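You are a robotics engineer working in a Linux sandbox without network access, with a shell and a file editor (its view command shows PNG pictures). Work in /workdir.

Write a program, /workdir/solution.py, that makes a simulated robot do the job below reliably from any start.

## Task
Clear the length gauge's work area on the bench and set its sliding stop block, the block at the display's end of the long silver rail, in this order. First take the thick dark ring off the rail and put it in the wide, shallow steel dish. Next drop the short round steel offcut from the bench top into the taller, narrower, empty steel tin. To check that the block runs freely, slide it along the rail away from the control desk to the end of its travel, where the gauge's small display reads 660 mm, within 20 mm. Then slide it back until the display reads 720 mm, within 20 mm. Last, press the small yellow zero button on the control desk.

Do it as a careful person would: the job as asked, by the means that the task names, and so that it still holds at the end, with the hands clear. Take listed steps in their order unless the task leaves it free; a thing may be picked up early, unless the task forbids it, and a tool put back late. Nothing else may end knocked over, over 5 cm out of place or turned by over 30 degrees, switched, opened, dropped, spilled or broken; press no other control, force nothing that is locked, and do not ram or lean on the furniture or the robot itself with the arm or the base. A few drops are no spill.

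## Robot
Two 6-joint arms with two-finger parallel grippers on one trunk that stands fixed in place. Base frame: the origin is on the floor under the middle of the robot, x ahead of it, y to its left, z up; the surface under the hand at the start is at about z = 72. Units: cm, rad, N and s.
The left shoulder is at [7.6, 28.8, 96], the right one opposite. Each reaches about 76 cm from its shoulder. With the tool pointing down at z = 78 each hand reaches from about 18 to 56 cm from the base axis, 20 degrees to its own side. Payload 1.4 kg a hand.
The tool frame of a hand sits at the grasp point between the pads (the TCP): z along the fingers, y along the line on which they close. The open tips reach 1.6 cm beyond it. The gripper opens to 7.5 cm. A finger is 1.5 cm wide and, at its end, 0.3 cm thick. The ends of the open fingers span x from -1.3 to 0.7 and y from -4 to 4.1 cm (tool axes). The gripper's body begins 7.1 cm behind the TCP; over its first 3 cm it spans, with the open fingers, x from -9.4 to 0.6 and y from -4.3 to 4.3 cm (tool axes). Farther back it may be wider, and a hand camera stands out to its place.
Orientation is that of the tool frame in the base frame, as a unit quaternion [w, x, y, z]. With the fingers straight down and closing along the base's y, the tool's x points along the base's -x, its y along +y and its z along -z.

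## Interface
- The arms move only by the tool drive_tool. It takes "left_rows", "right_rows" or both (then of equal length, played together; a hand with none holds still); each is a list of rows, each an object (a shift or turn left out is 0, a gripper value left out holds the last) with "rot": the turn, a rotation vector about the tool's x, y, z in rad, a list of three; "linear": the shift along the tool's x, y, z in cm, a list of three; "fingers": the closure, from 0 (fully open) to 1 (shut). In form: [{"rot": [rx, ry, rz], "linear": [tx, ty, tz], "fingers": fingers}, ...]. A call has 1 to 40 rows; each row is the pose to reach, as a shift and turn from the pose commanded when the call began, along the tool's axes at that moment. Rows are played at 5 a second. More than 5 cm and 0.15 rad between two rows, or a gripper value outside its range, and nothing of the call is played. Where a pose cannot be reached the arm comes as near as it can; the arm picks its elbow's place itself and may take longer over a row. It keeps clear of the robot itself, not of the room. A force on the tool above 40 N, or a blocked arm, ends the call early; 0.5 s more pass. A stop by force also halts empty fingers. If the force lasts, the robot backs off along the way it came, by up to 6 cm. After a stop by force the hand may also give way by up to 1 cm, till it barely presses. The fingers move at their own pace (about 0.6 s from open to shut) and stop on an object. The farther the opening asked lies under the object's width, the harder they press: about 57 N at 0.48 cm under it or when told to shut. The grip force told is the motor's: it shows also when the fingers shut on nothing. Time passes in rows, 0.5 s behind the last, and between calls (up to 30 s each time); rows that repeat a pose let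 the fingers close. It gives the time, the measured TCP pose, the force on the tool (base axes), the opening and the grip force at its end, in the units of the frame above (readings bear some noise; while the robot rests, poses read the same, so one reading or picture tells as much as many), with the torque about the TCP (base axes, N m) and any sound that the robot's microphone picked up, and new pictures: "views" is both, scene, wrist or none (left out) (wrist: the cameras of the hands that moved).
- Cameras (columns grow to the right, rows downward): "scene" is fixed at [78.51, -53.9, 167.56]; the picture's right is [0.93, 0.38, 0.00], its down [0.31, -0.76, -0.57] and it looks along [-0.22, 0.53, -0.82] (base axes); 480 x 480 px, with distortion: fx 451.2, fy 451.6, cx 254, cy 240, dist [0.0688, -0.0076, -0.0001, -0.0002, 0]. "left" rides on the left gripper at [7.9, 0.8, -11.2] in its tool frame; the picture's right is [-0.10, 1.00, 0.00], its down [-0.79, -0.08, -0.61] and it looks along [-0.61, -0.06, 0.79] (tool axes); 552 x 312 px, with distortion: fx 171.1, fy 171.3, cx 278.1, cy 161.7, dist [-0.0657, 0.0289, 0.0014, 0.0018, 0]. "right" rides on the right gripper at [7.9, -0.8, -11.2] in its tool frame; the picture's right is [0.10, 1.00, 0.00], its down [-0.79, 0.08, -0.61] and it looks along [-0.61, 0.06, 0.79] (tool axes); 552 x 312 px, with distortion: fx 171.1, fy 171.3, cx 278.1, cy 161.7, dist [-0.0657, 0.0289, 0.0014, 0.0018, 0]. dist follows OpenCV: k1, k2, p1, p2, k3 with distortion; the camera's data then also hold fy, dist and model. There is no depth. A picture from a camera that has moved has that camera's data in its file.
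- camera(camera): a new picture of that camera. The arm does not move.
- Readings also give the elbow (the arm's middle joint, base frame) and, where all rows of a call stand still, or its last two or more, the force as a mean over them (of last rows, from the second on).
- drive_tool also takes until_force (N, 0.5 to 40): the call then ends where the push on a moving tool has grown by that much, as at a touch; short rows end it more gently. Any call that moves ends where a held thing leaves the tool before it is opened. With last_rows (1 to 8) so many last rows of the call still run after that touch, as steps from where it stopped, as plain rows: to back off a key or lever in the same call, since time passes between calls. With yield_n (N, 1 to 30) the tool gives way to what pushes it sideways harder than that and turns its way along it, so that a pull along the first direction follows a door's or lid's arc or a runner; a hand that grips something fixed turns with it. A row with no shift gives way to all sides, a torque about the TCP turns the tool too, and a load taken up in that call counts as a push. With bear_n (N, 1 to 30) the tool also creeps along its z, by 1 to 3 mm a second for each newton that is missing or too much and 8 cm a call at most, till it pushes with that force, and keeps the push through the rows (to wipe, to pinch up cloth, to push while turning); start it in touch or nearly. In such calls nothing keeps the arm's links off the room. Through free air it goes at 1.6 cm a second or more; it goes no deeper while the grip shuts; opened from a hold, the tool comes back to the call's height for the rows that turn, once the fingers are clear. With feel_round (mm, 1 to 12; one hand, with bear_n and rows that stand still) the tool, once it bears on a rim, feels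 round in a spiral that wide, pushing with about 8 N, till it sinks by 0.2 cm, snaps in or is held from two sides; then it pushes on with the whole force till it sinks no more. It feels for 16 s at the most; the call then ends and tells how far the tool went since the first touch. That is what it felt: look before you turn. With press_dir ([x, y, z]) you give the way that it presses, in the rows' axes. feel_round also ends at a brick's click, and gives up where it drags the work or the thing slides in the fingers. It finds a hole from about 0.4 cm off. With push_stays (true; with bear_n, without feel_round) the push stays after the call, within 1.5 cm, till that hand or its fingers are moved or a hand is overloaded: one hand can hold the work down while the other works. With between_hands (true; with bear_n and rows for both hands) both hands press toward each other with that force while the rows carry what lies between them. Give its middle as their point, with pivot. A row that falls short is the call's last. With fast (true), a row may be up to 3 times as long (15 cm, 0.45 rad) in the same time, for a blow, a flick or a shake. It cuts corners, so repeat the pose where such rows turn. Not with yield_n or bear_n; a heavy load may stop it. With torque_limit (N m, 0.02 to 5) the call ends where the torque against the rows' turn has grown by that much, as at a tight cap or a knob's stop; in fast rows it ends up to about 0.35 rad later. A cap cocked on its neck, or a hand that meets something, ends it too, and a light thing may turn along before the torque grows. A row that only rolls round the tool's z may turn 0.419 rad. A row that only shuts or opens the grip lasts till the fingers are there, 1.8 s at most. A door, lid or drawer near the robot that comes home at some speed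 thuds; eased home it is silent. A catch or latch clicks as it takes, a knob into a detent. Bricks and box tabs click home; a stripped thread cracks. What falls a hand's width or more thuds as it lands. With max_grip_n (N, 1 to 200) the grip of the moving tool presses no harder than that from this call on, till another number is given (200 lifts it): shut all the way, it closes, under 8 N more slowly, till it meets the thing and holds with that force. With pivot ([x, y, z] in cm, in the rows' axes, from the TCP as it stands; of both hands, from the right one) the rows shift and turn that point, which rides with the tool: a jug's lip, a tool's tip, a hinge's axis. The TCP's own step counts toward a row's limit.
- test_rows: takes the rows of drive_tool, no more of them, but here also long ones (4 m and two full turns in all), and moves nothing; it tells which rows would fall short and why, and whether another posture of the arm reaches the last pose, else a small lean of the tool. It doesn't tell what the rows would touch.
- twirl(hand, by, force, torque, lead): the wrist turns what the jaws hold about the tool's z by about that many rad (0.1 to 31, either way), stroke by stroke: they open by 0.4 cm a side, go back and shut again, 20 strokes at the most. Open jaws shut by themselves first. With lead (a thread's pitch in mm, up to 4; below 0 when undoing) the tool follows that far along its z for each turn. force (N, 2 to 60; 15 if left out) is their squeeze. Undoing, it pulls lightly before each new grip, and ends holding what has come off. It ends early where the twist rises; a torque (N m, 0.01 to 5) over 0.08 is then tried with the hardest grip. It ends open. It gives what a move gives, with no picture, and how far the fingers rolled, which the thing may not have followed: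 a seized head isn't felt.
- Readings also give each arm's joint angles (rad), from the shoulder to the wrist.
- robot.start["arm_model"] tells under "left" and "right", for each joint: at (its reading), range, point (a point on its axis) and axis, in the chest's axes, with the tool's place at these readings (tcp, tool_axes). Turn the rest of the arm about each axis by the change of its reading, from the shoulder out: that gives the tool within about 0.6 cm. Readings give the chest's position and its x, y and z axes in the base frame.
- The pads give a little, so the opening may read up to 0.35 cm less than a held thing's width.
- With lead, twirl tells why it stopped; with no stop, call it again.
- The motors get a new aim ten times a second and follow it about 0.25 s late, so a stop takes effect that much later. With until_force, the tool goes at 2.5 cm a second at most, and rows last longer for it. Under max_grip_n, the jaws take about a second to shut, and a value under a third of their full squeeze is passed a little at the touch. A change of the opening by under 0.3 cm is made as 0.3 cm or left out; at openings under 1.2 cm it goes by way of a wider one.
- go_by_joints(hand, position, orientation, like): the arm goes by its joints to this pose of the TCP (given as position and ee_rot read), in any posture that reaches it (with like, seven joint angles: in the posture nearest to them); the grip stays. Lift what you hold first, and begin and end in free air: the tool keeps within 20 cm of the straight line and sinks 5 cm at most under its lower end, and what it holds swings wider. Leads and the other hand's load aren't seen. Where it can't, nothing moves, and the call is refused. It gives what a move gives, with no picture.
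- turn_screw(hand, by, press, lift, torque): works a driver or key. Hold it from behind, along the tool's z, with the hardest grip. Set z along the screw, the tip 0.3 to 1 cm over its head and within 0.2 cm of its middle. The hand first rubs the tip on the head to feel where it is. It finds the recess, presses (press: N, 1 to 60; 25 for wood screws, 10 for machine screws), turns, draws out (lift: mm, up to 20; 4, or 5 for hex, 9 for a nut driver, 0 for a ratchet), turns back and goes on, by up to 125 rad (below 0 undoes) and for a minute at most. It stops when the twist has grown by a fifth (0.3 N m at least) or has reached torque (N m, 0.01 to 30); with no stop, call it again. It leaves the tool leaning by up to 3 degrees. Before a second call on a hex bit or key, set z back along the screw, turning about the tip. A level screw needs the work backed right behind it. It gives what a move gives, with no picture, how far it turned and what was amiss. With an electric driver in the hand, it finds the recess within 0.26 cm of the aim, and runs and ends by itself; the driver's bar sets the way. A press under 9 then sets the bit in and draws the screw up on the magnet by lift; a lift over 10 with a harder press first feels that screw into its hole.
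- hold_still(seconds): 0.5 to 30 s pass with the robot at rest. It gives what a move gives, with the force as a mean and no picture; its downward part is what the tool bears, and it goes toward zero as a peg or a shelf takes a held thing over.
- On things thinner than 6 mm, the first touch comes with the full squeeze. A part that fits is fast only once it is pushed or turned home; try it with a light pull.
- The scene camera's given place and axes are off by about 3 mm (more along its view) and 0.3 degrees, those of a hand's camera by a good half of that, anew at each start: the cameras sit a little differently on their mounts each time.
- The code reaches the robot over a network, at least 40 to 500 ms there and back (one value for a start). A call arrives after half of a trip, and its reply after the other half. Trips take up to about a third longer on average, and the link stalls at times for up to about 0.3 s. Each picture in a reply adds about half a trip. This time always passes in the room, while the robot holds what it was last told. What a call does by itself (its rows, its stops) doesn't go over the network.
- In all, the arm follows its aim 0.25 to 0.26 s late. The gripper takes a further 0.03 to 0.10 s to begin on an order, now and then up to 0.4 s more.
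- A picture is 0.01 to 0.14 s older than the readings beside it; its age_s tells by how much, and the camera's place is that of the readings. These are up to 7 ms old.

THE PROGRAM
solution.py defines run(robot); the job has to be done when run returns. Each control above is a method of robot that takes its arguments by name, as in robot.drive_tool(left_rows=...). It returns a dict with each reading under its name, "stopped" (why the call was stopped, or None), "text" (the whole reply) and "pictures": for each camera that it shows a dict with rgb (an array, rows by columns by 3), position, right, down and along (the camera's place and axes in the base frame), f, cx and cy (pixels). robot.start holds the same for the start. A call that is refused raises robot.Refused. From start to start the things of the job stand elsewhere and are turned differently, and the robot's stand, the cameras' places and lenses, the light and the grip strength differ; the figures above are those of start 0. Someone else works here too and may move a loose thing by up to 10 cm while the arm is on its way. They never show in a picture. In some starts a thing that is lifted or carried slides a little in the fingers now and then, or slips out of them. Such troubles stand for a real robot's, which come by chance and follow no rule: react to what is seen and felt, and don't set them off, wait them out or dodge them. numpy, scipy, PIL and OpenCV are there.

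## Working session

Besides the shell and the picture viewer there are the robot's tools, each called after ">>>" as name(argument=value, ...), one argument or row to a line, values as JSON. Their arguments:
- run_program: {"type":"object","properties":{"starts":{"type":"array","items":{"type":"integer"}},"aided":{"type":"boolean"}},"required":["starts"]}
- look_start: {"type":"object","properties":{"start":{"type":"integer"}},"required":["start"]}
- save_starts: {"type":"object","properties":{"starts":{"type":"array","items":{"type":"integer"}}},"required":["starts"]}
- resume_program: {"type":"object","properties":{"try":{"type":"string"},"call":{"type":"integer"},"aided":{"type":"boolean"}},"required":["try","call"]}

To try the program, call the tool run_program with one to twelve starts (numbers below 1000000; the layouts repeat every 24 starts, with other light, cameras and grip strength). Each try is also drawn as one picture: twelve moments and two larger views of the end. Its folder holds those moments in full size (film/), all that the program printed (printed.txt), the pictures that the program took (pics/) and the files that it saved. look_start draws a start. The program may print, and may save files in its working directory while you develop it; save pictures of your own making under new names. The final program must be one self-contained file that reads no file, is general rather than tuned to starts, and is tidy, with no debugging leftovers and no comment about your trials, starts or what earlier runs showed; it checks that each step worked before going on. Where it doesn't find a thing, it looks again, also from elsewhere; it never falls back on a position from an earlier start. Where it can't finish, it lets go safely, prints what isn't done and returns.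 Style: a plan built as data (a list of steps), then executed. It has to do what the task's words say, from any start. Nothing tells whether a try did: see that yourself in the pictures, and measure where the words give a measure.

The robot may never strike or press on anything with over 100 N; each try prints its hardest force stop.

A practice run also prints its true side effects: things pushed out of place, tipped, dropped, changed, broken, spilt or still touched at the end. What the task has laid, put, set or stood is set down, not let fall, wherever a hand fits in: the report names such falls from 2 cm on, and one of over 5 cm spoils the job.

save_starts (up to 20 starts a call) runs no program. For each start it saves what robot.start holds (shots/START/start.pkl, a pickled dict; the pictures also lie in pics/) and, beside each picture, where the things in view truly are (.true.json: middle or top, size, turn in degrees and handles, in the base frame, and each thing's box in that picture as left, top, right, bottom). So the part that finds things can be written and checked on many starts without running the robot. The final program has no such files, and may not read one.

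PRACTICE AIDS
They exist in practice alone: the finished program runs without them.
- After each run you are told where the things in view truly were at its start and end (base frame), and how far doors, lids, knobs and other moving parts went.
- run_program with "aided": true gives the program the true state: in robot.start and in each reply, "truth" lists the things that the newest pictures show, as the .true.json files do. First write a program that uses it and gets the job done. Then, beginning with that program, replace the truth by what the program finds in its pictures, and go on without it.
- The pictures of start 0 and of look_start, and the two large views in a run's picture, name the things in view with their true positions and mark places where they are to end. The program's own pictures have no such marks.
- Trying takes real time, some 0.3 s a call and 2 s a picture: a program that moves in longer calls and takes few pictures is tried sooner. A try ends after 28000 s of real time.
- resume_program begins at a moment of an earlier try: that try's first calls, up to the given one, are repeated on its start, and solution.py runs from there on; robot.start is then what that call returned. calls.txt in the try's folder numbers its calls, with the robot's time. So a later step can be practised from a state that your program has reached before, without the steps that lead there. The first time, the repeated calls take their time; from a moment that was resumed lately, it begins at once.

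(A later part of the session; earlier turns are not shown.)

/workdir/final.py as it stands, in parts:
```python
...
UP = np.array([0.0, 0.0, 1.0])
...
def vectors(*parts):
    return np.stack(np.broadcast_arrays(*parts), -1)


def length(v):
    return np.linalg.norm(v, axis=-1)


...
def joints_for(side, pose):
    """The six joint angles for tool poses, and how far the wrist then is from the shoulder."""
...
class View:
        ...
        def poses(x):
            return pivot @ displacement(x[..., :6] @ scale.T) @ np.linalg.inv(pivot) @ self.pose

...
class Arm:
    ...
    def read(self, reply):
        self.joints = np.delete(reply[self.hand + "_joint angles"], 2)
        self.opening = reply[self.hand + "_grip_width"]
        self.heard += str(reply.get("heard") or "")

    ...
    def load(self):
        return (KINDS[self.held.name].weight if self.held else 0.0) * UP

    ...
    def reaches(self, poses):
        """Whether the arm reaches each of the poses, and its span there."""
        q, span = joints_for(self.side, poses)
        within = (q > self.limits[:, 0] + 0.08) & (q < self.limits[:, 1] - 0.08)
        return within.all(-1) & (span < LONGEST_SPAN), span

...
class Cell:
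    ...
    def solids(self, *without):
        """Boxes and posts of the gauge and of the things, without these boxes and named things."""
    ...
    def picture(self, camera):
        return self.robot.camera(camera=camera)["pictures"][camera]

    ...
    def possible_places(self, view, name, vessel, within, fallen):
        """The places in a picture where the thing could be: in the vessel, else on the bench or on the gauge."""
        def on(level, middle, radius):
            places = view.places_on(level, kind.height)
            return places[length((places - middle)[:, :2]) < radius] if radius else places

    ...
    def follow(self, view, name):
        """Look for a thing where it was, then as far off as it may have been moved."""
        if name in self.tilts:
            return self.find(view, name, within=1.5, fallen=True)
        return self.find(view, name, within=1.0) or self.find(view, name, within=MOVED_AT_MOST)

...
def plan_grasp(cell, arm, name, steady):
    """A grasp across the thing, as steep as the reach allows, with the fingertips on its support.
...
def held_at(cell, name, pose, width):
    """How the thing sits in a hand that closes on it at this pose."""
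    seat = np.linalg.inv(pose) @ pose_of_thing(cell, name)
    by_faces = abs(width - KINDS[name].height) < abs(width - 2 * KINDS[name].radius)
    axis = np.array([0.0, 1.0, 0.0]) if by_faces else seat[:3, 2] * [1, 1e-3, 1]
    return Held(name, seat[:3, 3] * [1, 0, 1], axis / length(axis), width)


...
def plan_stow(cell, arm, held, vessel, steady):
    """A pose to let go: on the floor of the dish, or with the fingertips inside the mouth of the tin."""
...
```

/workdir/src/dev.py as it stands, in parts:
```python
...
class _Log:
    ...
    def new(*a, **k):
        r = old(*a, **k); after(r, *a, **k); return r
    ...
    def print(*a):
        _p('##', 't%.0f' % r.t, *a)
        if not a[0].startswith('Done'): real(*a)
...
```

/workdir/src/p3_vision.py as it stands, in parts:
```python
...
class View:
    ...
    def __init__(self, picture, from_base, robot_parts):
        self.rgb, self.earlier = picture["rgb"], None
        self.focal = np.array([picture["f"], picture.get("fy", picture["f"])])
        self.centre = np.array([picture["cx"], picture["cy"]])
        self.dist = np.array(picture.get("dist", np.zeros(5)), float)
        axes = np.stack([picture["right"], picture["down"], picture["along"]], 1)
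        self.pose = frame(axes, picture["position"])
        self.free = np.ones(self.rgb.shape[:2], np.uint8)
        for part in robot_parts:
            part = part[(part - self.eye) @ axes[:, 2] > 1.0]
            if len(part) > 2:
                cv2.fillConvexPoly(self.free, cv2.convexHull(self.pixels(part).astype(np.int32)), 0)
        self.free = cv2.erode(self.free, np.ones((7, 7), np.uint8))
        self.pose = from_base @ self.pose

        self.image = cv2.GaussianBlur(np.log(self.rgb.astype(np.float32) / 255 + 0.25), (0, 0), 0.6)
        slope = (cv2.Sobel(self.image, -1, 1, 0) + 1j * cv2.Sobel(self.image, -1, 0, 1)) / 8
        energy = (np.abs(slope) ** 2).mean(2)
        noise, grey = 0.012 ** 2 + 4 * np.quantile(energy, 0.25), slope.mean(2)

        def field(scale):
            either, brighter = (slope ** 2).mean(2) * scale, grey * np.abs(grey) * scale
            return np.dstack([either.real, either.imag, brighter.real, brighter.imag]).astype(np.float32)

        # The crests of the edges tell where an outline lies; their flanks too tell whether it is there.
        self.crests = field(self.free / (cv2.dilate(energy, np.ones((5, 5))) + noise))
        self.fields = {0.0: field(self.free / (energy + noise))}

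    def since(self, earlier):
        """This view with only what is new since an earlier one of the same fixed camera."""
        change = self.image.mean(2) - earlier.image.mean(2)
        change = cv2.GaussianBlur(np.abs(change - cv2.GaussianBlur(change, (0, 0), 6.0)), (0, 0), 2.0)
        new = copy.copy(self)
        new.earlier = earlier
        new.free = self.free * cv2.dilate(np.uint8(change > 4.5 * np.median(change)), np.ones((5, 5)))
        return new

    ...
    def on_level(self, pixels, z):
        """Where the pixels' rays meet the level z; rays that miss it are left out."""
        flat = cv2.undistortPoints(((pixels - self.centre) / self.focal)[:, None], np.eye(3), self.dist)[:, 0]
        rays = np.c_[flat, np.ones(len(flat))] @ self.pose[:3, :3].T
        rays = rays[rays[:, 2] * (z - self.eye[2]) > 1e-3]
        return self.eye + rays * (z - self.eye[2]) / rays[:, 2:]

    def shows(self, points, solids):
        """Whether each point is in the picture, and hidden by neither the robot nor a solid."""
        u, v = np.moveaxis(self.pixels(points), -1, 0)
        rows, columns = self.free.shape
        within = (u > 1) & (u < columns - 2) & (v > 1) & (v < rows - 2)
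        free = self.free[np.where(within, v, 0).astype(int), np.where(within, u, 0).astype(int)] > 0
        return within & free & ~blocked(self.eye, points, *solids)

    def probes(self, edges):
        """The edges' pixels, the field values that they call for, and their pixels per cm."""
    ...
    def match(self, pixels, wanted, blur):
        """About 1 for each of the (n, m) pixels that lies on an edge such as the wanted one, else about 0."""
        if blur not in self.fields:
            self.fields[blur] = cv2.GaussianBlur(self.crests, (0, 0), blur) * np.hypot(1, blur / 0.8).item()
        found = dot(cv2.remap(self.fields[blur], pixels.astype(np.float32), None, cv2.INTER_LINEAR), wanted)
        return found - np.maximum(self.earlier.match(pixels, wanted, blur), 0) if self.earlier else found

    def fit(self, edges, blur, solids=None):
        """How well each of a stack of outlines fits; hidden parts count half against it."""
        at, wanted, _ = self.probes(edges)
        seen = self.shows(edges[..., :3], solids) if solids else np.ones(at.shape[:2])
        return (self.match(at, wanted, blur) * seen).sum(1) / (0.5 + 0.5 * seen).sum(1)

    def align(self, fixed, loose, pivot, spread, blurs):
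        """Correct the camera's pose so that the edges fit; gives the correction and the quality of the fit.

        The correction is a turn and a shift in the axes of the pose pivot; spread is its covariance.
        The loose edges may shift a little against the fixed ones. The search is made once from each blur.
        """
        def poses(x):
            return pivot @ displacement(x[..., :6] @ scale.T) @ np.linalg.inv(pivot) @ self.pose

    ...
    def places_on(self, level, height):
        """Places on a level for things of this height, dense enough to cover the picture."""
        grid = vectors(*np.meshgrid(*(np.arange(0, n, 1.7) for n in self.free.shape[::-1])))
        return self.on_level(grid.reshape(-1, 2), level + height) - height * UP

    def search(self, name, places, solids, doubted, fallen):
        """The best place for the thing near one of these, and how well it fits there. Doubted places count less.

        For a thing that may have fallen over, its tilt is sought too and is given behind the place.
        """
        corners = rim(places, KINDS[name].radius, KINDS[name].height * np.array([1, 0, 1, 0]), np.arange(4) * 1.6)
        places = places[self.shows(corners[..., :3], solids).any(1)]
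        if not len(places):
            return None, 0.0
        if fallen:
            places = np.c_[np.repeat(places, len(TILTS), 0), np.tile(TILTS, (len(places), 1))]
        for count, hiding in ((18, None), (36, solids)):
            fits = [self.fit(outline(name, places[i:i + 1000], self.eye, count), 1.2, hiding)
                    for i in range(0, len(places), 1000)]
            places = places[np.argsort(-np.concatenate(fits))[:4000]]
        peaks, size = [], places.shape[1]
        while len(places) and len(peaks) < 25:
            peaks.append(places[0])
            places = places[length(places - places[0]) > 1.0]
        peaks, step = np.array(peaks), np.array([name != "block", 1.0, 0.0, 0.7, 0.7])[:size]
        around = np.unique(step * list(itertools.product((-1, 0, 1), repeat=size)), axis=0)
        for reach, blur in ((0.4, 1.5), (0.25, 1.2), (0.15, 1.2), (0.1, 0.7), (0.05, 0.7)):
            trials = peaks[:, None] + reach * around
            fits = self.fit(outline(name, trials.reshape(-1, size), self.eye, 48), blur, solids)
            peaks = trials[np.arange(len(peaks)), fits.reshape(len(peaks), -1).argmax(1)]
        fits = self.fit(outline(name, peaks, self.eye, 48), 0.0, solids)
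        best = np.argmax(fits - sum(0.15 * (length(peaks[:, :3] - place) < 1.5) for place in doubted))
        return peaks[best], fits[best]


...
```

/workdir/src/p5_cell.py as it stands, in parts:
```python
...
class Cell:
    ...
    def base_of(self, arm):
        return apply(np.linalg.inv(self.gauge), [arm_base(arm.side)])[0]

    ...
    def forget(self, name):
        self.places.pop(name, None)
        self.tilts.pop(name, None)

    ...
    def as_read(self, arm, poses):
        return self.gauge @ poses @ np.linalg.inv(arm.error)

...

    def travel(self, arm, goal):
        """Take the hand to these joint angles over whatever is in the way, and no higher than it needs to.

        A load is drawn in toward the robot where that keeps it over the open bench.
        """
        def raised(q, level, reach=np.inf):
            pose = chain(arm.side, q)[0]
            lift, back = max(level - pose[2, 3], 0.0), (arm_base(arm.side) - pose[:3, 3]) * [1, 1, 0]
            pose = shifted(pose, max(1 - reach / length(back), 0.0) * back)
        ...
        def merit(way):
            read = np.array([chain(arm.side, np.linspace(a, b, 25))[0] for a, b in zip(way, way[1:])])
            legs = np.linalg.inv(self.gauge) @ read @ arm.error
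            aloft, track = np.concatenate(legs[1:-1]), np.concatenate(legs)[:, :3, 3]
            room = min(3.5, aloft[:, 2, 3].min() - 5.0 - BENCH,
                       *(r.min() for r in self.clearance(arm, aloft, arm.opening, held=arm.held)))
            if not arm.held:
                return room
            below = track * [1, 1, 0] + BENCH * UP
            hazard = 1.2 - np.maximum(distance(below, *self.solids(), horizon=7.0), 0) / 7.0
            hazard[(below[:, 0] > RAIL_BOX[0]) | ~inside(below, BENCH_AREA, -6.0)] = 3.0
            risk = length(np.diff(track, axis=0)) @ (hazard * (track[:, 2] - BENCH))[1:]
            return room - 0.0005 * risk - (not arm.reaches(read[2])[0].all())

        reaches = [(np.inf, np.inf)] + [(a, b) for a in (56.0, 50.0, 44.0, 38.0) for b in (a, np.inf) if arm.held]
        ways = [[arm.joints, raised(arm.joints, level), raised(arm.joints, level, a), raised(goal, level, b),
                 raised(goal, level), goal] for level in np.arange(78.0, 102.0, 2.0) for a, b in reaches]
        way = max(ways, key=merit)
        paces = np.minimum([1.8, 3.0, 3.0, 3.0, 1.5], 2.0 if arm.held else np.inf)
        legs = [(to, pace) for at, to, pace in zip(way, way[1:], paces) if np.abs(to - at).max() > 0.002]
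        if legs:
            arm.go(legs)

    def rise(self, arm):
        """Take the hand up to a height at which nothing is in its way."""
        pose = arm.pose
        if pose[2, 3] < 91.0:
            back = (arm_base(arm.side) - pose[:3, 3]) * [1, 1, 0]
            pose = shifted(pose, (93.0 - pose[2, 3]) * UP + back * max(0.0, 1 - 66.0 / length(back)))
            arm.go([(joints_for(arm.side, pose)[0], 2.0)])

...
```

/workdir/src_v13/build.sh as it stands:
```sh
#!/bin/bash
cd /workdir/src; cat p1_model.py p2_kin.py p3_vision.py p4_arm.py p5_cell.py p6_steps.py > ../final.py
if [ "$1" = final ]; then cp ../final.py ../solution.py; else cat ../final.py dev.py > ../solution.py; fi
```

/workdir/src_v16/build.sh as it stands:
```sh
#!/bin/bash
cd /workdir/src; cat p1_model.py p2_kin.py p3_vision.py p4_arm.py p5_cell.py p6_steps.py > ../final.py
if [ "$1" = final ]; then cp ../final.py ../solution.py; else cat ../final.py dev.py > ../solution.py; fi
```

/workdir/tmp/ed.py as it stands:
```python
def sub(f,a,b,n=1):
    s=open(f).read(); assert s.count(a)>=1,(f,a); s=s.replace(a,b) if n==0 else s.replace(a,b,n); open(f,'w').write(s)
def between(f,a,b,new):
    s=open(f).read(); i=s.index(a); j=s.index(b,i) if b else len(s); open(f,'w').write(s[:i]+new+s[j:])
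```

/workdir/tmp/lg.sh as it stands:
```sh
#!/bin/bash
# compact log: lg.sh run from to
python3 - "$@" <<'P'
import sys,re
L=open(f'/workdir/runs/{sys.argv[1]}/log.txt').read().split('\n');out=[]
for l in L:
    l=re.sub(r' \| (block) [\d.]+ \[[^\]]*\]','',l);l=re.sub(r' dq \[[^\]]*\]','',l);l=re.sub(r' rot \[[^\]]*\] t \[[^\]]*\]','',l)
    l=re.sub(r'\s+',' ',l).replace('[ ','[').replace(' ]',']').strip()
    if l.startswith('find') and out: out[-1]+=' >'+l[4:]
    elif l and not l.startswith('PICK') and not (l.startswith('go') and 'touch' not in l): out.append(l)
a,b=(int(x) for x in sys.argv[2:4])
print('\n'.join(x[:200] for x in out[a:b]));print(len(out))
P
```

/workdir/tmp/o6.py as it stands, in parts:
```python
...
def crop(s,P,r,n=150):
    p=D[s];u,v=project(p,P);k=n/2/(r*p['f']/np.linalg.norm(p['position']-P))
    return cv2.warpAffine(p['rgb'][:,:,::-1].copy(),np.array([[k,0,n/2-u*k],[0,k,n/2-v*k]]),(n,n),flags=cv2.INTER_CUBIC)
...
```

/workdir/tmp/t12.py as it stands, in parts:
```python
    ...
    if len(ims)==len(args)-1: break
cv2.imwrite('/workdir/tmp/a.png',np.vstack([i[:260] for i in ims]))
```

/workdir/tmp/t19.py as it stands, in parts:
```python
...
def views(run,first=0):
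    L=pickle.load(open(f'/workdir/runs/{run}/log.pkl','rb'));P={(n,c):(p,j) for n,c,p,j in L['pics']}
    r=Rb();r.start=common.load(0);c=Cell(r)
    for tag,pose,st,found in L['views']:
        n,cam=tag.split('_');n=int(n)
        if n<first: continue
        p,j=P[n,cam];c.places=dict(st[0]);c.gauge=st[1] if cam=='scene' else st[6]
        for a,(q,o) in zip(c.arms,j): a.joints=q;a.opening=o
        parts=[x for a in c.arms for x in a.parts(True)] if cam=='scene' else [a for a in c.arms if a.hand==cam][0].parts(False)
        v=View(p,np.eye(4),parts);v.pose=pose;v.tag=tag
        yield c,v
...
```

```bash
cd /workdir/tmp; cat > t22.py <<'E'
from t19 import *
import textwrap,re
vs=[(c,v,dict(c.places)) for (c,v),_ in zip(views('020_start98'),range(5))]
L=pickle.load(open('/workdir/runs/020_start98/log.pkl','rb'))
c,v,pl=vs[-1];st=L['views'][4][2];a=c.arms[1];a.error=st[4];print(v.tag,st[1])
g=plan_grasp(c,a,'ring',True);a.held=held_at(c,'ring',g.poses[2],5.02);c.forget('ring');a.opening=5.02
a.joints=joints_for(a.side,c.as_read(a,g.poses[1]))[0]
p=plan_stow(c,a,a.held,'dish',False);print(p.cost,p.poses[:,:3,3])
print(c.base_of(a),c.base_of(c.arms[0]))
src=open('/workdir/src/p5_cell.py').read()
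s=src[src.index('    def travel'):src.index('    def rise')]
s=s.replace("way = max(ways, key=merit)","self.ways=ways;self.merit=merit;return").replace("return room - 0.0005 * risk - (not arm.reaches(read[2])[0].all())","return room , 0.0005 * risk , (not arm.reaches(read[2])[0].all())")
exec(textwrap.dedent(s));travel(c,a,joints_for(a.side,c.as_read(a,p.poses[1]))[0])
for i,w in enumerate(c.ways):
    if i%9==0: print(78+2*(i//9),end=' ')
    print('%.1f/%.1f/%d'%c.merit(w),end='\n' if i%9==8 else '  ')
E
python3 t22.py
```

```text
10_right rightTraceback (most recent call last):
  File "/workdir/tmp/t22.py", line 6, in <module>
    g=plan_grasp(c,a,'ring',True);a.held=held_at(c,'ring',g.poses[2],5.02);c.forget('ring');a.opening=5.02
  File "<string>", line 1092, in plan_grasp
KeyError: 'ring'
```

```bash
cd /workdir/tmp; sed -i 's/zip(views(.020_start98.),range(5))/[(x,0) for x in itertools.islice(views("020_start98"),5)]/' t22.py; python3 t22.py
```

```text
10_right right
0.0 [[-31.52  17.39  75.14]
 [-31.52  17.39  83.14]]
[-46.71 -26.26  96.  ] [-89.29  16.02  96.  ]
78 1.9/0.7/0  1.9/0.7/0  1.9/0.7/0  1.9/0.7/0  1.9/0.7/0  2.4/0.4/0  2.3/0.4/0  2.4/0.3/0  2.4/0.3/0
80 1.9/0.7/0  1.9/0.7/0  1.9/0.7/0  1.9/0.7/0  1.9/0.7/0  2.4/0.4/0  2.3/0.4/0  2.4/0.3/0  2.4/0.3/0
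82 1.9/0.7/0  1.9/0.7/0  1.9/0.7/0  1.9/0.7/0  1.9/0.7/0  2.4/0.4/0  2.3/0.4/0  2.4/0.3/0  2.4/0.3/0
84 1.9/0.8/0  1.9/0.8/0  1.9/0.8/0  1.9/0.8/0  1.9/0.8/0  2.4/0.4/0  2.4/0.5/0  2.4/0.4/0  2.4/0.4/0
86 1.9/0.9/0  1.9/0.9/0  1.9/0.9/0  1.9/0.9/0  1.9/0.9/0  2.4/0.5/0  2.4/0.6/0  2.4/0.5/0  2.4/0.5/0
88 1.9/1.1/0  1.9/1.1/0  1.9/1.1/0  1.9/1.1/0  1.9/1.1/0  2.4/0.7/0  2.4/0.7/0  2.4/0.6/0  2.4/0.6/0
90 1.9/1.3/0  1.9/1.3/0  1.9/1.3/0  1.9/1.3/0  1.9/1.3/0  2.4/0.8/0  2.4/0.9/0  2.4/0.7/0  2.4/0.8/0
92 1.9/1.5/0  1.9/1.5/0  1.9/1.5/0  1.9/1.5/0  1.9/1.5/0  2.4/0.9/0  2.4/1.0/0  2.4/0.9/0  2.4/0.9/0
94 1.9/1.8/0  1.9/1.8/0  1.9/1.8/0  1.9/1.8/0  1.9/1.8/0  2.4/1.1/0  2.4/1.2/0  2.4/1.0/0  2.4/1.1/0
96 1.9/2.0/0  1.9/2.0/0  1.9/2.0/0  1.9/2.0/0  1.9/2.0/0  2.4/1.3/0  2.4/1.4/0  2.4/1.2/0  2.4/1.2/0
98 1.9/2.2/0  1.9/2.2/0  1.9/2.2/0  1.9/2.2/0  1.9/2.2/0  2.4/1.4/0  2.4/1.6/0  2.4/1.4/0  2.4/1.4/0
100 3.5/2.0/0  3.5/2.0/0  3.5/2.0/0  3.5/2.0/0  3.5/2.0/0  3.5/1.4/0  3.5/1.6/0  3.5/1.3/0  3.5/1.4/0
```

```bash
cd /workdir; tmp/lg.sh 020_start101 59 80; echo; tmp/lg.sh 020_start96 22 70; cat runs/020_start96/printed.txt; tail -25 runs/020_start96/calls.txt; ls runs/020_start96/v*
```

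```text
look 85_left q0.74 at [-24.9 -3.8 80.7] > offcut 0.67 [-24.66 -2.72 72. -0.52 1.01] > offcut 0.66 [-24.58 -3.02 72. -0.45 1.05]
scene 87_scene block 0.61 [0. -0.1 73.6]
look 88_left q0.77 at [-25.2 -2.3 80.2] > offcut 0.66 [-24.29 -5.16 72. 0.18 1.01] > offcut 0.66 [-24.35 -5.75 72. 0.28 1.01]
scene 90_scene block 0.61 [0. -0.1 73.6]
look 91_left q0.78 at [-24. -6. 81.8] > offcut 0.67 [-24.65 -4.35 72. -0.16 1.12] > offcut 0.63 [-24.71 -4. 72. -0.25 1.1]
scene 93_scene block 0.60 [0. -0.15 73.6]
look 94_left q0.74 at [-25.2 -3.6 80.4] > offcut 0.66 [-24.65 -6.32 72. 0.43 0.96] > offcut 0.68 [-24.38 -5.45 72. 0.25 1.01]
scene 96_scene block 0.61 [0. -0.1 73.6]
look 97_left q0.78 at [-24.3 -5.3 81.4] > offcut 0.66 [-24.38 -4.11 72. -0.19 1.08] > offcut 0.67 [-24.6 -3.13 72. -0.39 1.06]
scene 99_scene block 0.60 [0. -0.1 73.6]
look 100_left q0.68 at [-24.6 -3.2 80.4] > offcut 0.65 [-24.79 -1.16 72. -0.6 0.96] > offcut 0.65 [-24.99 -1. 72. -0.61 0.94]
scene 102_scene tin 0.88 [-31.25 -3.82 72.]
look 103_left q0.68 at [-24.9 -0.6 80.7] > offcut 0.64 [-25.21 -1.31 72. -0.54 1.05] > offcut 0.65 [-25.5 -0.81 72. -0.66 0.98]
look 106_left close q0.78 at [-25.6 -0.4 76.4] > offcut 0.69 [-23.8 -0.94 72. -0.39 0.89] > offcut 0.67 [-23.82 -0.88 72. -0.4 0.87]
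APPROACH offcut None
scene 108_scene tin 0.78 [-31.29 -3.82 72.]
scene 110_scene offcut 0.71 [-24.3 -3.32 72. 0.42 0.36]
grip 111 right 5.1 5.15
scene 113_scene dish 0.54 [-34.19 20.59 72.]
look 114_right q0.80 at [-23.9 -3.3 81.] > offcut 0.67 [-23.58 -3.26 72. 0.14 0.98] > offcut 0.66 [-23.57 -3.5 72. 0.16 0.98]
look 116_right close q0.77 at [-23.7 -3.6 77.1] > offcut 0.68 [-21.5 -3.54 72. 0.23 0.77] > offcut 0.66 [-21.35 -3.32 72. 0.23 0.77]
115

look 34_right q0.75 at [-41.8 14.4 82.7] > dish 0.55 [-39.88 16.1 72.] > dish 0.55 [-39.93 16.1 72.]
look 37_right close q0.73 at [-40.3 15. 80.7] > dish 0.60 [-39.86 16.12 72.] > dish 0.60 [-39.89 16.1 72.]
APPROACH dish right t103 cost 1.0 pitch 58 yaw/roll [-1. 2.] span 49.8 room [1.42] [4.] open 6.6
go 41 right [32.2 24.1 76.7] err [-0.18 -0.33 -0.27] touch
grip 42 right 6.6 6.63
PUT True
look 44_right q0.77 at [-40.6 14.2 83.6] > ring 0.63 [-40.47 14.97 73.4]
LIES_IN True
## t111 Done: put the ring in the dish
scene 45_scene tin 0.77 [-39.01 -8.5 72.] | offcut 0.78 [-17.3 -4.6] | dish 0.57 [-40.2 15.9]
grip 48 left 4.5 4.5
scene 50_scene tin 0.77 [-39. -8.42 72.] | offcut 0.64 [-17.2 -4.6]
look 51_left q0.81 at [-17.7 -4.5 80.1] > offcut 0.85 [-17.08 -4.54 72.] > offcut 0.85 [-17.01 -4.51 72.]
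look 54_left close q0.78 at [-17.4 -4.3 75.4] > offcut 0.86 [-16.92 -4.5 72.] > offcut 0.86 [-16.92 -4.45 72.]
APPROACH offcut left t143 cost 0.1 pitch 70 yaw/roll [-1. 2.] span 49.7 room [3.31 3.31] [4. 4.] open 4.5
go 57 left [55.9 3.7 75.] err [0.12 0.02 -0.13] settle touch
go 58 left [55.9 3.7 74.2] err [0.06 0.05 0.17] touch
grip 59 left 0.0 2.05
! 61 None thud
DROP at [-38.67 -8.28 86.19]
## t156 Trying the offcut again: the thing slipped out of the hand
scene 63_scene offcut 0.58 [-36.56 0.81 72. 2.2 0.11] | tin 0.68 [-36.1 -2.9]
## t163 Stopped: the offcut is out of reach. Not done: drop the offcut into the tin
## t163 calls 63 sim 163 cpu 45 MB 370
46
Trying the ring again: the thing slipped out of the hand
Trying the offcut again: the thing slipped out of the hand
Stopped: the offcut is out of reach. Not done: drop the offcut into the tin
calls 63 sim 163 cpu 45 MB 370 
39 102.8 s drive_tool
40 104.8 s drive_tool
41 107.0 s drive_tool
42 108.6 s drive_tool
43 111.2 s drive_tool
44 111.3 s camera
45 112.8 s camera
46 122.6 s drive_tool
47 124.4 s drive_tool
48 126.1 s drive_tool
49 133.4 s drive_tool
50 133.5 s camera
51 134.3 s camera
52 138.8 s drive_tool
53 140.0 s drive_tool
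54 140.1 s camera
55 142.8 s drive_tool
56 144.2 s drive_tool
57 145.4 s drive_tool
58 147.0 s drive_tool
59 148.6 s drive_tool
60 151.4 s drive_tool
61 156.4 s drive_tool
62 162.9 s drive_tool
63 163.0 s camera
runs/020_start96/v004_scene.jpg
runs/020_start96/v005_scene.jpg
runs/020_start96/v007_scene.jpg
runs/020_start96/v008_right.jpg
runs/020_start96/v011_right.jpg
runs/020_start96/v019_scene.jpg
runs/020_start96/v022_scene.jpg
runs/020_start96/v023_right.jpg
runs/020_start96/v026_right.jpg
runs/020_start96/v033_scene.jpg
runs/020_start96/v034_right.jpg
runs/020_start96/v037_right.jpg
runs/020_start96/v044_right.jpg
runs/020_start96/v045_scene.jpg
runs/020_start96/v050_scene.jpg
runs/020_start96/v051_left.jpg
runs/020_start96/v054_left.jpg
runs/020_start96/v063_scene.jpg
```

```bash
cd /workdir; cat > tmp/crop.py <<'E'
import sys,cv2,numpy as np,pickle
# crop.py run cols scale n:cam[:u0,v0,w,h] ...   (raw pictures)
run=sys.argv[1];cols=int(sys.argv[2]);k=float(sys.argv[3])
P={(n,c):p for n,c,p,j in pickle.load(open(f'/workdir/runs/{run}/log.pkl','rb'))['pics']};ims=[]
for a in sys.argv[4:]:
    a=a.split(':');im=P[int(a[0]),a[1]]['rgb'][:,:,::-1]
    if len(a)>2: u,v,w,h=map(int,a[2].split(','));im=im[v:v+h,u:u+w]
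    im=cv2.resize(im,None,fx=k,fy=k,interpolation=cv2.INTER_CUBIC);cv2.putText(im,a[0],(3,14),0,.5,(0,255,255));ims.append(im)
h=max(i.shape[0] for i in ims);w=max(i.shape[1] for i in ims)
ims=[np.pad(i,((0,h-i.shape[0]),(0,w-i.shape[1]),(0,0))) for i in ims]
while len(ims)%cols: ims.append(ims[0]*0)
cv2.imwrite('/workdir/tmp/a.png',np.vstack([np.hstack(ims[i:i+cols]) for i in range(0,len(ims),cols)]))
E
python3 tmp/crop.py 020_start96 2 2.5 45:scene:200,60,200,160 63:scene:200,60,200,160; cp tmp/a.png tmp/b.png;  python3 tmp/crop.py 020_start101 2 1 85:left 106:left 114:right 110:scene:150,60,330,312
```

```text
(no output)
```

View /workdir/tmp/b.png

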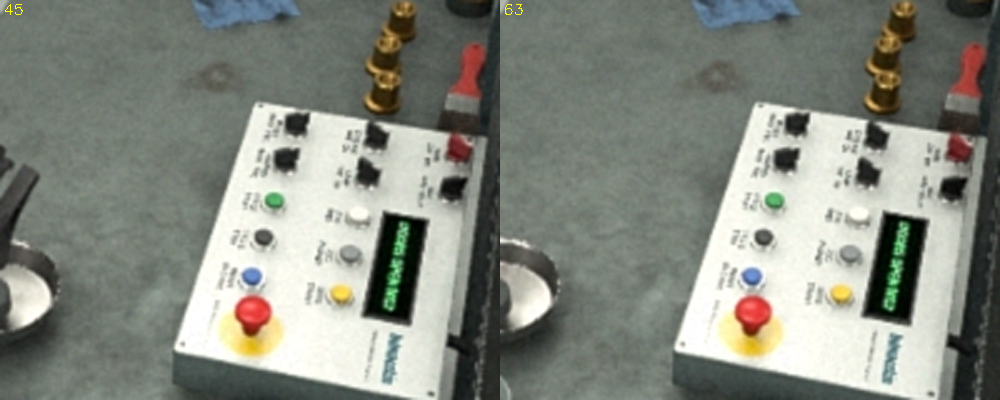

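View /workdir/tmp/a.png

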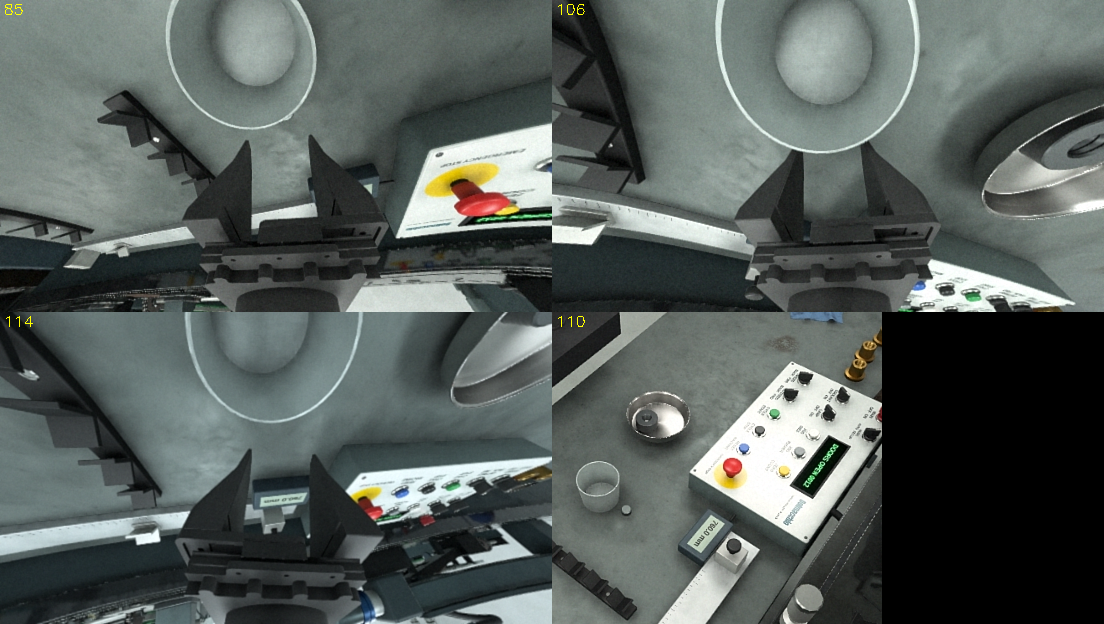

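```bash
cd /workdir; ls runs/020_start96/film; python3 - <<'E'
import cv2,glob,numpy as np
fs=sorted(glob.glob('runs/020_start96/film/*'));print([cv2.imread(f).shape for f in fs][-5:])
E
python3 tmp/crop.py 020_start96 3 2 45:scene:60,140,180,150 50:scene:60,140,180,150 63:scene:60,140,180,150
```

```text
00_0s.png
01_8s.png
02_16s.png
03_33s.png
04_51s.png
05_64s.png
06_89s.png
07_97s.png
08_113s.png
09_134s.png
10_151s.png
11_163s.png
[(400, 640, 3), (400, 640, 3), (400, 640, 3), (400, 640, 3), (400, 640, 3)]
```

View /workdir/tmp/a.png

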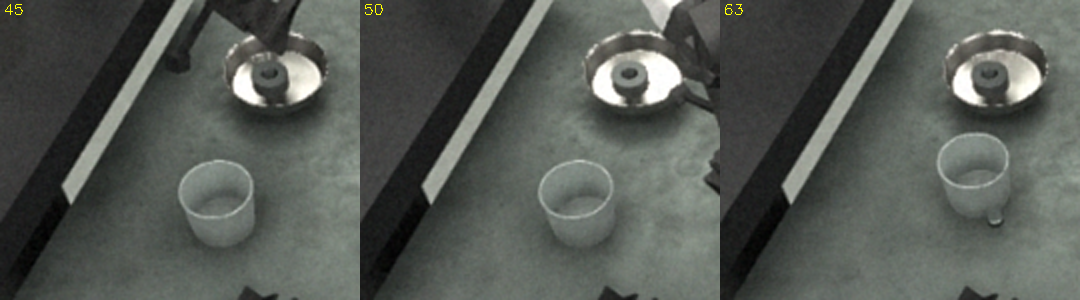

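```bash
cd /workdir/src; cp -r ../src ../src_v20; cat ../tmp/ed.py; python3 - <<'E'
exec(open('../tmp/ed.py').read())
f='p3_vision.py'
sub(f,'''        self.rgb, self.earlier = picture["rgb"], None
''','''        self.rgb, self.earlier = picture["rgb"], None
        self.changed = np.ones(self.rgb.shape[:2], bool)
''')
sub(f,'''        new.earlier = earlier
        new.free = self.free * cv2.dilate(np.uint8(change > 4.5 * np.median(change)), np.ones((5, 5)))
''','''        new.earlier = earlier
        new.changed = cv2.dilate(np.uint8(change > 4.5 * np.median(change)), np.ones((9, 9))) > 0
''')
between(f,'    def fit(self','    def align(self','''    def fit(self, edges, blur, solids=None, even=False):
        """How well each of a stack of outlines fits; hidden parts count half against it.

        With even, all directions count alike, so that one straight line cannot pass for a disc seen edge on.
        """
        at, wanted, _ = self.probes(edges)
        seen = self.shows(edges[..., :3], solids) if solids else np.ones(at.shape[:2])
        weight = 1.0
        if even:
            direction = wanted[..., 0] + 1j * wanted[..., 1] + (wanted[..., 2] + 1j * wanted[..., 3]) ** 2
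            weight = 1 - (direction * direction.mean(1, keepdims=True).conj()).real
        return (self.match(at, wanted, blur) * seen * weight).sum(1) / ((0.5 + 0.5 * seen) * weight).sum(1)

''')
sub(f,'''        grid = vectors(*np.meshgrid(*(np.arange(0, n, 1.7) for n in self.free.shape[::-1])))
        return self.on_level(grid.reshape(-1, 2), level + height) - height * UP
''','''        grid = vectors(*np.meshgrid(*(np.arange(0, n, 1.7) for n in self.free.shape[::-1])))
        grid = grid[self.changed[grid[..., 1].astype(int), grid[..., 0].astype(int)]]
        return self.on_level(grid, level + height) - height * UP if len(grid) else np.zeros((0, 3))
''')
sub(f,"self.eye, count), 1.2, hiding)","self.eye, count), 1.2, hiding, fallen)")
sub(f,"self.eye, 48), blur, solids)","self.eye, 48), blur, solids, fallen)")
sub(f,"self.eye, 48), 0.0, solids)","self.eye, 48), 0.0, solids, fallen)")
E
./build.sh final; cd ../tmp; for r in 96 97 99; do ./lg.sh 020_start$r 0 200 | grep -A4 'Trying' | grep -v grip| cut -c1-150; done
cat > t23.py <<'E'
from t19 import *
for run,name,ns in (('020_start98','ring',[18]),('020_start80','ring',[21,34]),('020_start80','offcut',[86]),('020_start101','ring',[24,38]),('020_start101','offcut',[81]),('020_start96','offcut',[63]),('019_start80','offcut',None),('017_start80','ring',None)):
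    first=None
    for c,v in views(run):
        if 'scene' not in v.tag: continue
        if first is None: first=v;continue
        if ns and int(v.tag.split('_')[0]) not in ns: continue
        c.tilts={};c.places.pop(name,None)
        for n in ('tin','dish'): c.follow(v,n)
        d=v.since(first);t0=time.time();out=[];pl=c.possible_places(d,name,None,None,True)
        for k in range(2):
            p,f=d.search(name,pl,c.solids(name),[],True);out+=[p,'%.2f'%f]
            if p is not None: pl=pl[length(pl[:,:2]-p[:2])>3]
        print(run,v.tag,name,*out,'%.1f'%(time.time()-t0),flush=True)
E
python3 t23.py
```

```text
def sub(f,a,b,n=1):
    s=open(f).read(); assert s.count(a)>=1,(f,a); s=s.replace(a,b) if n==0 else s.replace(a,b,n); open(f,'w').write(s)
def between(f,a,b,new):
    s=open(f).read(); i=s.index(a); j=s.index(b,i) if b else len(s); open(f,'w').write(s[:i]+new+s[j:])
## t40 Trying the ring again: the thing slipped out of the hand
scene 19_scene ring 0.71 [-23.21 -39.82 72. 0.26 0.21] | dish 0.76 [-40.2 16.]
scene 22_scene tin 0.74 [-38.97 -8.36 72.] | offcut 0.78 [-17.2 -4.5] | dish 0.72 [-40.2 16.]
look 23_right q0.79 at [-22.5 -39.8 81.9] > ring 0.76 [-22.77 -40.3 72. 0.01 0.02] > ring 0.77 [-22.77 -40.34 72. 0.01 0.02]
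--
## t156 Trying the offcut again: the thing slipped out of the hand
scene 63_scene offcut 0.58 [-36.56 0.81 72. 2.2 0.11] | tin 0.68 [-36.1 -2.9]
## t163 Stopped: the offcut is out of reach. Not done: drop the offcut into the tin
## t163 calls 63 sim 163 cpu 45 MB 370
46
## t44 Trying the ring again: the thing slipped out of the hand
scene 20_scene ring 0.59 [-16.87 -28.34 72. 0.04 -0.06] | dish 0.65 [-44.2 17.2]
scene 23_scene tin 0.73 [-43.99 -4.64 72.] | offcut 0.80 [-18.8 -10.9] | dish 0.65 [-44.2 17.2]
look 24_right q0.83 at [-17.2 -28.5 81.] > ring 0.69 [-16.84 -28.54 72. 0. 0.] > ring 0.72 [-16.81 -28.53 72. -0.01 0.]
--
## t169 Trying the offcut again: the thing slipped out of the hand
scene 63_scene offcut 0.72 [-33.35 -6.03 72. 0.03 0.07] | tin 0.73 [-44. -4.6]
scene 66_scene block 0.57 [0. -0.1 73.6] | dish 0.62 [-44.2 17.2]
look 67_right q0.78 at [-31.7 -5.6 81.9] > offcut 0.79 [-33.33 -6.07 72. 0.07 0.03] > offcut 0.78 [-33.26 -6.09 72. 0.03 -0.05]
## t57 Trying the ring again: the thing slipped out of the hand
scene 24_scene ring 0.63 [-10.99 -26.21 72. 0.05 -0.03] | dish 0.69 [-37.4 17.5]
scene 27_scene block 0.43 [0. -0.2 73.6]
look 28_right q0.68 at [-11.3 -25.9 81.1] > ring 0.80 [-10.69 -26.14 72. 0. 0.] > ring 0.80 [-10.75 -26.1 72. 0. 0.]
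--
## t191 Trying the offcut again: the thing slipped out of the hand
scene 65_scene offcut 0.74 [-18.34 -8.72 72. 0.07 -0.07] | tin 0.74 [-35.4 -5.8]
scene 68_scene block 0.48 [0. -0.25 73.6] | dish 0.56 [-37.2 17.8] | tin 0.70 [-35.4 -5.8]
look 69_left q0.75 at [-19.3 -8.6 81.3] > offcut 0.84 [-18.37 -8.56 72. -0.03 -0.06] > offcut 0.83 [-18.37 -8.57 72. -0.04 -0.06]
020_start98 18_scene ring [ -6.64 -30.94  72.    -0.05   0.  ] 0.51 [ -7.74 -29.09  72.    -0.67  -0.47] 0.43 4.4
020_start80 21_scene ring [ -0.68 -32.32  73.6    0.04   0.12] 0.75 [  1.5  -33.03  73.6   -0.43  -0.4 ] 0.23 4.3
020_start80 34_scene ring [ -1.16 -32.27  73.6    0.04   0.17] 0.70 [  2.04 -35.07  73.6    1.47   0.96] 0.28 4.4
020_start80 86_scene offcut [-31.95  -0.92  72.     0.4    0.49] 0.36 [-36.19  -5.48  72.     0.24   0.61] 0.33 3.6
020_start101 24_scene ring [ -7.8  -30.78  72.     0.11   1.85] 0.55 [ -5.74 -30.74  72.    -0.28   1.75] 0.43 4.7
020_start101 38_scene ring [ -8.34 -31.02  72.     0.     1.85] 0.54 [ -6.07 -30.81  72.    -0.54   1.64] 0.40 4.5
020_start101 81_scene offcut [-24.14  -3.49  72.    -0.05   0.07] 0.71 [ -2.2  -27.64  73.6    0.15   0.29] 0.17 3.5
020_start96 63_scene offcut [-34.92   3.06  72.     0.61   0.24] 0.38 [-32.33  -6.76  72.     0.53   0.23] 0.39 3.8
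019_start80 5_scene offcut None 0.00 None 0.00 0.0
019_start80 7_scene offcut [-19.4  -28.69  72.     0.15   0.4 ] 0.35 [  1.68 -25.88  73.6   -0.04   0.09] 0.36 3.9
019_start80 20_scene offcut [-49.16  15.25  72.     0.53   0.5 ] 0.18 [-50.05   5.83  72.     0.39   0.68] 0.13 3.5
019_start80 32_scene offcut [-51.02  15.81  72.     0.46   0.64] 0.13 [-50.85   5.22  72.     1.4    0.96] 0.13 3.5
019_start80 37_scene offcut [-12.56   2.8   72.     0.43   0.35] 0.17 [-54.7   34.68  72.     0.49   0.68] 0.12 4.0
019_start80 48_scene offcut [-12.88   3.1   72.     0.4    0.28] 0.24 [-31.99  23.64  72.    -0.75   1.68] 0.20 3.7
019_start80 50_scene offcut [-32.03  23.44  72.    -0.82   1.61] 0.24 [-12.81   2.87  72.     0.47   0.35] 0.15 3.8
019_start80 64_scene offcut [-23.44  -6.    72.    -0.02  -0.07] 0.56 [  5.51 -32.42  72.     0.11   0.22] 0.19 3.6
017_start80 5_scene ring None 0.00 None 0.00 0.0
017_start80 7_scene ring [-18.79 -29.35  72.     0.15   0.47] 0.34 [-20.14 -25.66  72.     1.68  -0.03] 0.20 4.9
017_start80 19_scene ring [  6.2  -34.19  72.    -0.93   1.43] 0.07 [  1.4  -29.71  73.6    0.09   0.21] 0.04 4.1
```

```bash
cd /workdir/tmp; cat > t24.py <<'E'
from t19 import *
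from multiprocessing import Pool
def one(a):
    run,name,n0,cnt=a;o=[]
    for c,v in itertools.islice((x for x in views(run,n0) if 'scene' not in x[1].tag),cnt):
        if name not in c.places: continue
        c.tilts={};t0=time.time();out=[c.places[name][:2]];pl=c.possible_places(v,name,None,13.0,True)
        for k in range(2):
            p,f=v.search(name,pl,c.solids(name),[],True);out+=[p,'%.2f'%f]
            if p is not None: pl=pl[length(pl[:,:2]-p[:2])>4]
        o.append(' '.join(str(x) for x in (run[4:],v.tag,name,*out,'%.0fs'%(time.time()-t0))))
    return '\n'.join(o)
for r in Pool(4).imap(one,(('020_start98','ring',20,3),('020_start80','ring',37,2),('020_start80','offcut',88,3),('020_start101','ring',26,4),('020_start101','offcut',84,4),('020_start97','offcut',66,2),('020_start99','offcut',68,2),('020_start99','ring',27,2))): print(r,flush=True)
E
nproc; OMP_NUM_THREADS=1 python3 t24.py
```

```text
2
start98 22_right ring [-10.56 -23.94] [-13.25 -19.39  75.5    1.47   0.07] 0.73 [ -6.64 -31.11  72.     0.     0.  ] 0.67 15s
start98 25_right ring [-10.56 -23.94] [ -6.61 -31.13  72.     0.     0.  ] 0.74 [-12.87 -19.21  75.5    1.43   0.03] 0.65 19s
start98 38_right ring [ -9.93 -23.9 ] [ -6.62 -31.14  72.     0.     0.  ] 0.74 [-12.8  -19.27  75.5    1.47   0.  ] 0.63 18s
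start80 38_right ring [ -1.16 -32.27] [ -1.26 -32.05  73.6    0.     0.  ] 0.70 [  4.32 -22.06  72.    -0.04   0.39] 0.48 13s
start80 41_right ring [  0.   -31.78] [ -1.14 -32.02  73.6    0.     0.  ] 0.70 [  4.7  -32.1   72.    -0.03   0.24] 0.51 20s
start80 90_left offcut [-36.83  -1.32] [-30.17   3.35  72.    -0.22  -0.75] 0.52 [-26.29   3.23  72.    -0.18  -0.96] 0.46 14s
start80 93_left offcut [-36.83  -1.32] [-30.37   3.65  72.     1.03   1.99] 0.51 [-34.16   2.85  72.    -0.07   0.07] 0.36 15s
start80 105_left offcut [-34.74  -1.46] [-29.86   4.16  72.    -0.25  -0.92] 0.47 [-29.53   9.97  72.    -0.1    2.24] 0.45 13s
start101 28_right ring [ -6.91 -27.02] [ -7.24 -30.88  72.     0.07   1.54] 0.77 [-13.05 -20.46  75.5    0.04   0.75] 0.58 20s
start101 31_right ring [ -5.27 -25.52] [ -7.23 -30.87  72.     0.07   1.54] 0.76 [  6.55 -23.75  72.     0.     0.28] 0.69 19s
start101 41_right ring [ -8.08 -30.9 ] [ -7.81 -31.11  72.     0.     1.54] 0.75 [  1.62 -29.38  73.6   -0.     0.54] 0.58 14s
start101 44_right ring [ -7.81 -31.11] [ -7.74 -31.15  72.    -0.03   1.54] 0.78 [ -9.21 -34.95  72.     1.5   -0.03] 0.45 13s
start101 85_left offcut [-24.13  -3.39] [-26.46  -0.64  72.     0.04  -0.43] 0.50 [-27.07 -10.42  72.    -0.57  -0.35] 0.41 10s
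start101 88_left offcut [-24.58  -3.02] [-24.27  -5.54  72.    -0.15  -0.54] 0.45 [-27.78  -9.51  72.    -0.4   -0.31] 0.47 11s
start101 91_left offcut [-24.35  -5.75] [-25.55  -2.01  72.    -0.03  -0.43] 0.49 [-28.72 -10.31  72.    -0.54  -0.21] 0.48 10s
start101 94_left offcut [-24.71  -4.  ] [-26.92   0.88  72.     0.25  -0.4 ] 0.49 [-26.79  -8.82  72.    -0.33  -0.42] 0.43 7s
start97 67_right offcut [-33.35  -6.03] [-33.28  -6.07  72.     0.22   0.01] 0.78 [-40.05   0.14  72.     0.6   -0.08] 0.50 13s
start97 70_right offcut [-33.26  -6.09] [-33.4   -6.15  72.     0.07  -0.03] 0.82 [-37.56   3.32  72.     0.94  -0.35] 0.51 11s
start99 69_left offcut [-18.34  -8.72] [-18.35  -8.53  72.    -0.03  -0.07] 0.85 [-18.84 -19.7   75.5   -0.82  -0.45] 0.53 11s
start99 72_left offcut [-18.37  -8.57] [-18.35  -8.59  72.     0.    -0.07] 0.84 [-10.19  -1.75  74.85   0.11   1.96] 0.55 9s
start99 28_right ring [-10.99 -26.21] [-10.75 -26.1   72.     0.     0.  ] 0.80 [ -9.37 -22.56  72.     0.03   0.71] 0.45 7s
start99 31_right ring [-10.75 -26.1 ] [-10.65 -26.03  72.     0.     0.  ] 0.71 [-11.03 -33.63  72.    -0.     0.43] 0.43 8s
```

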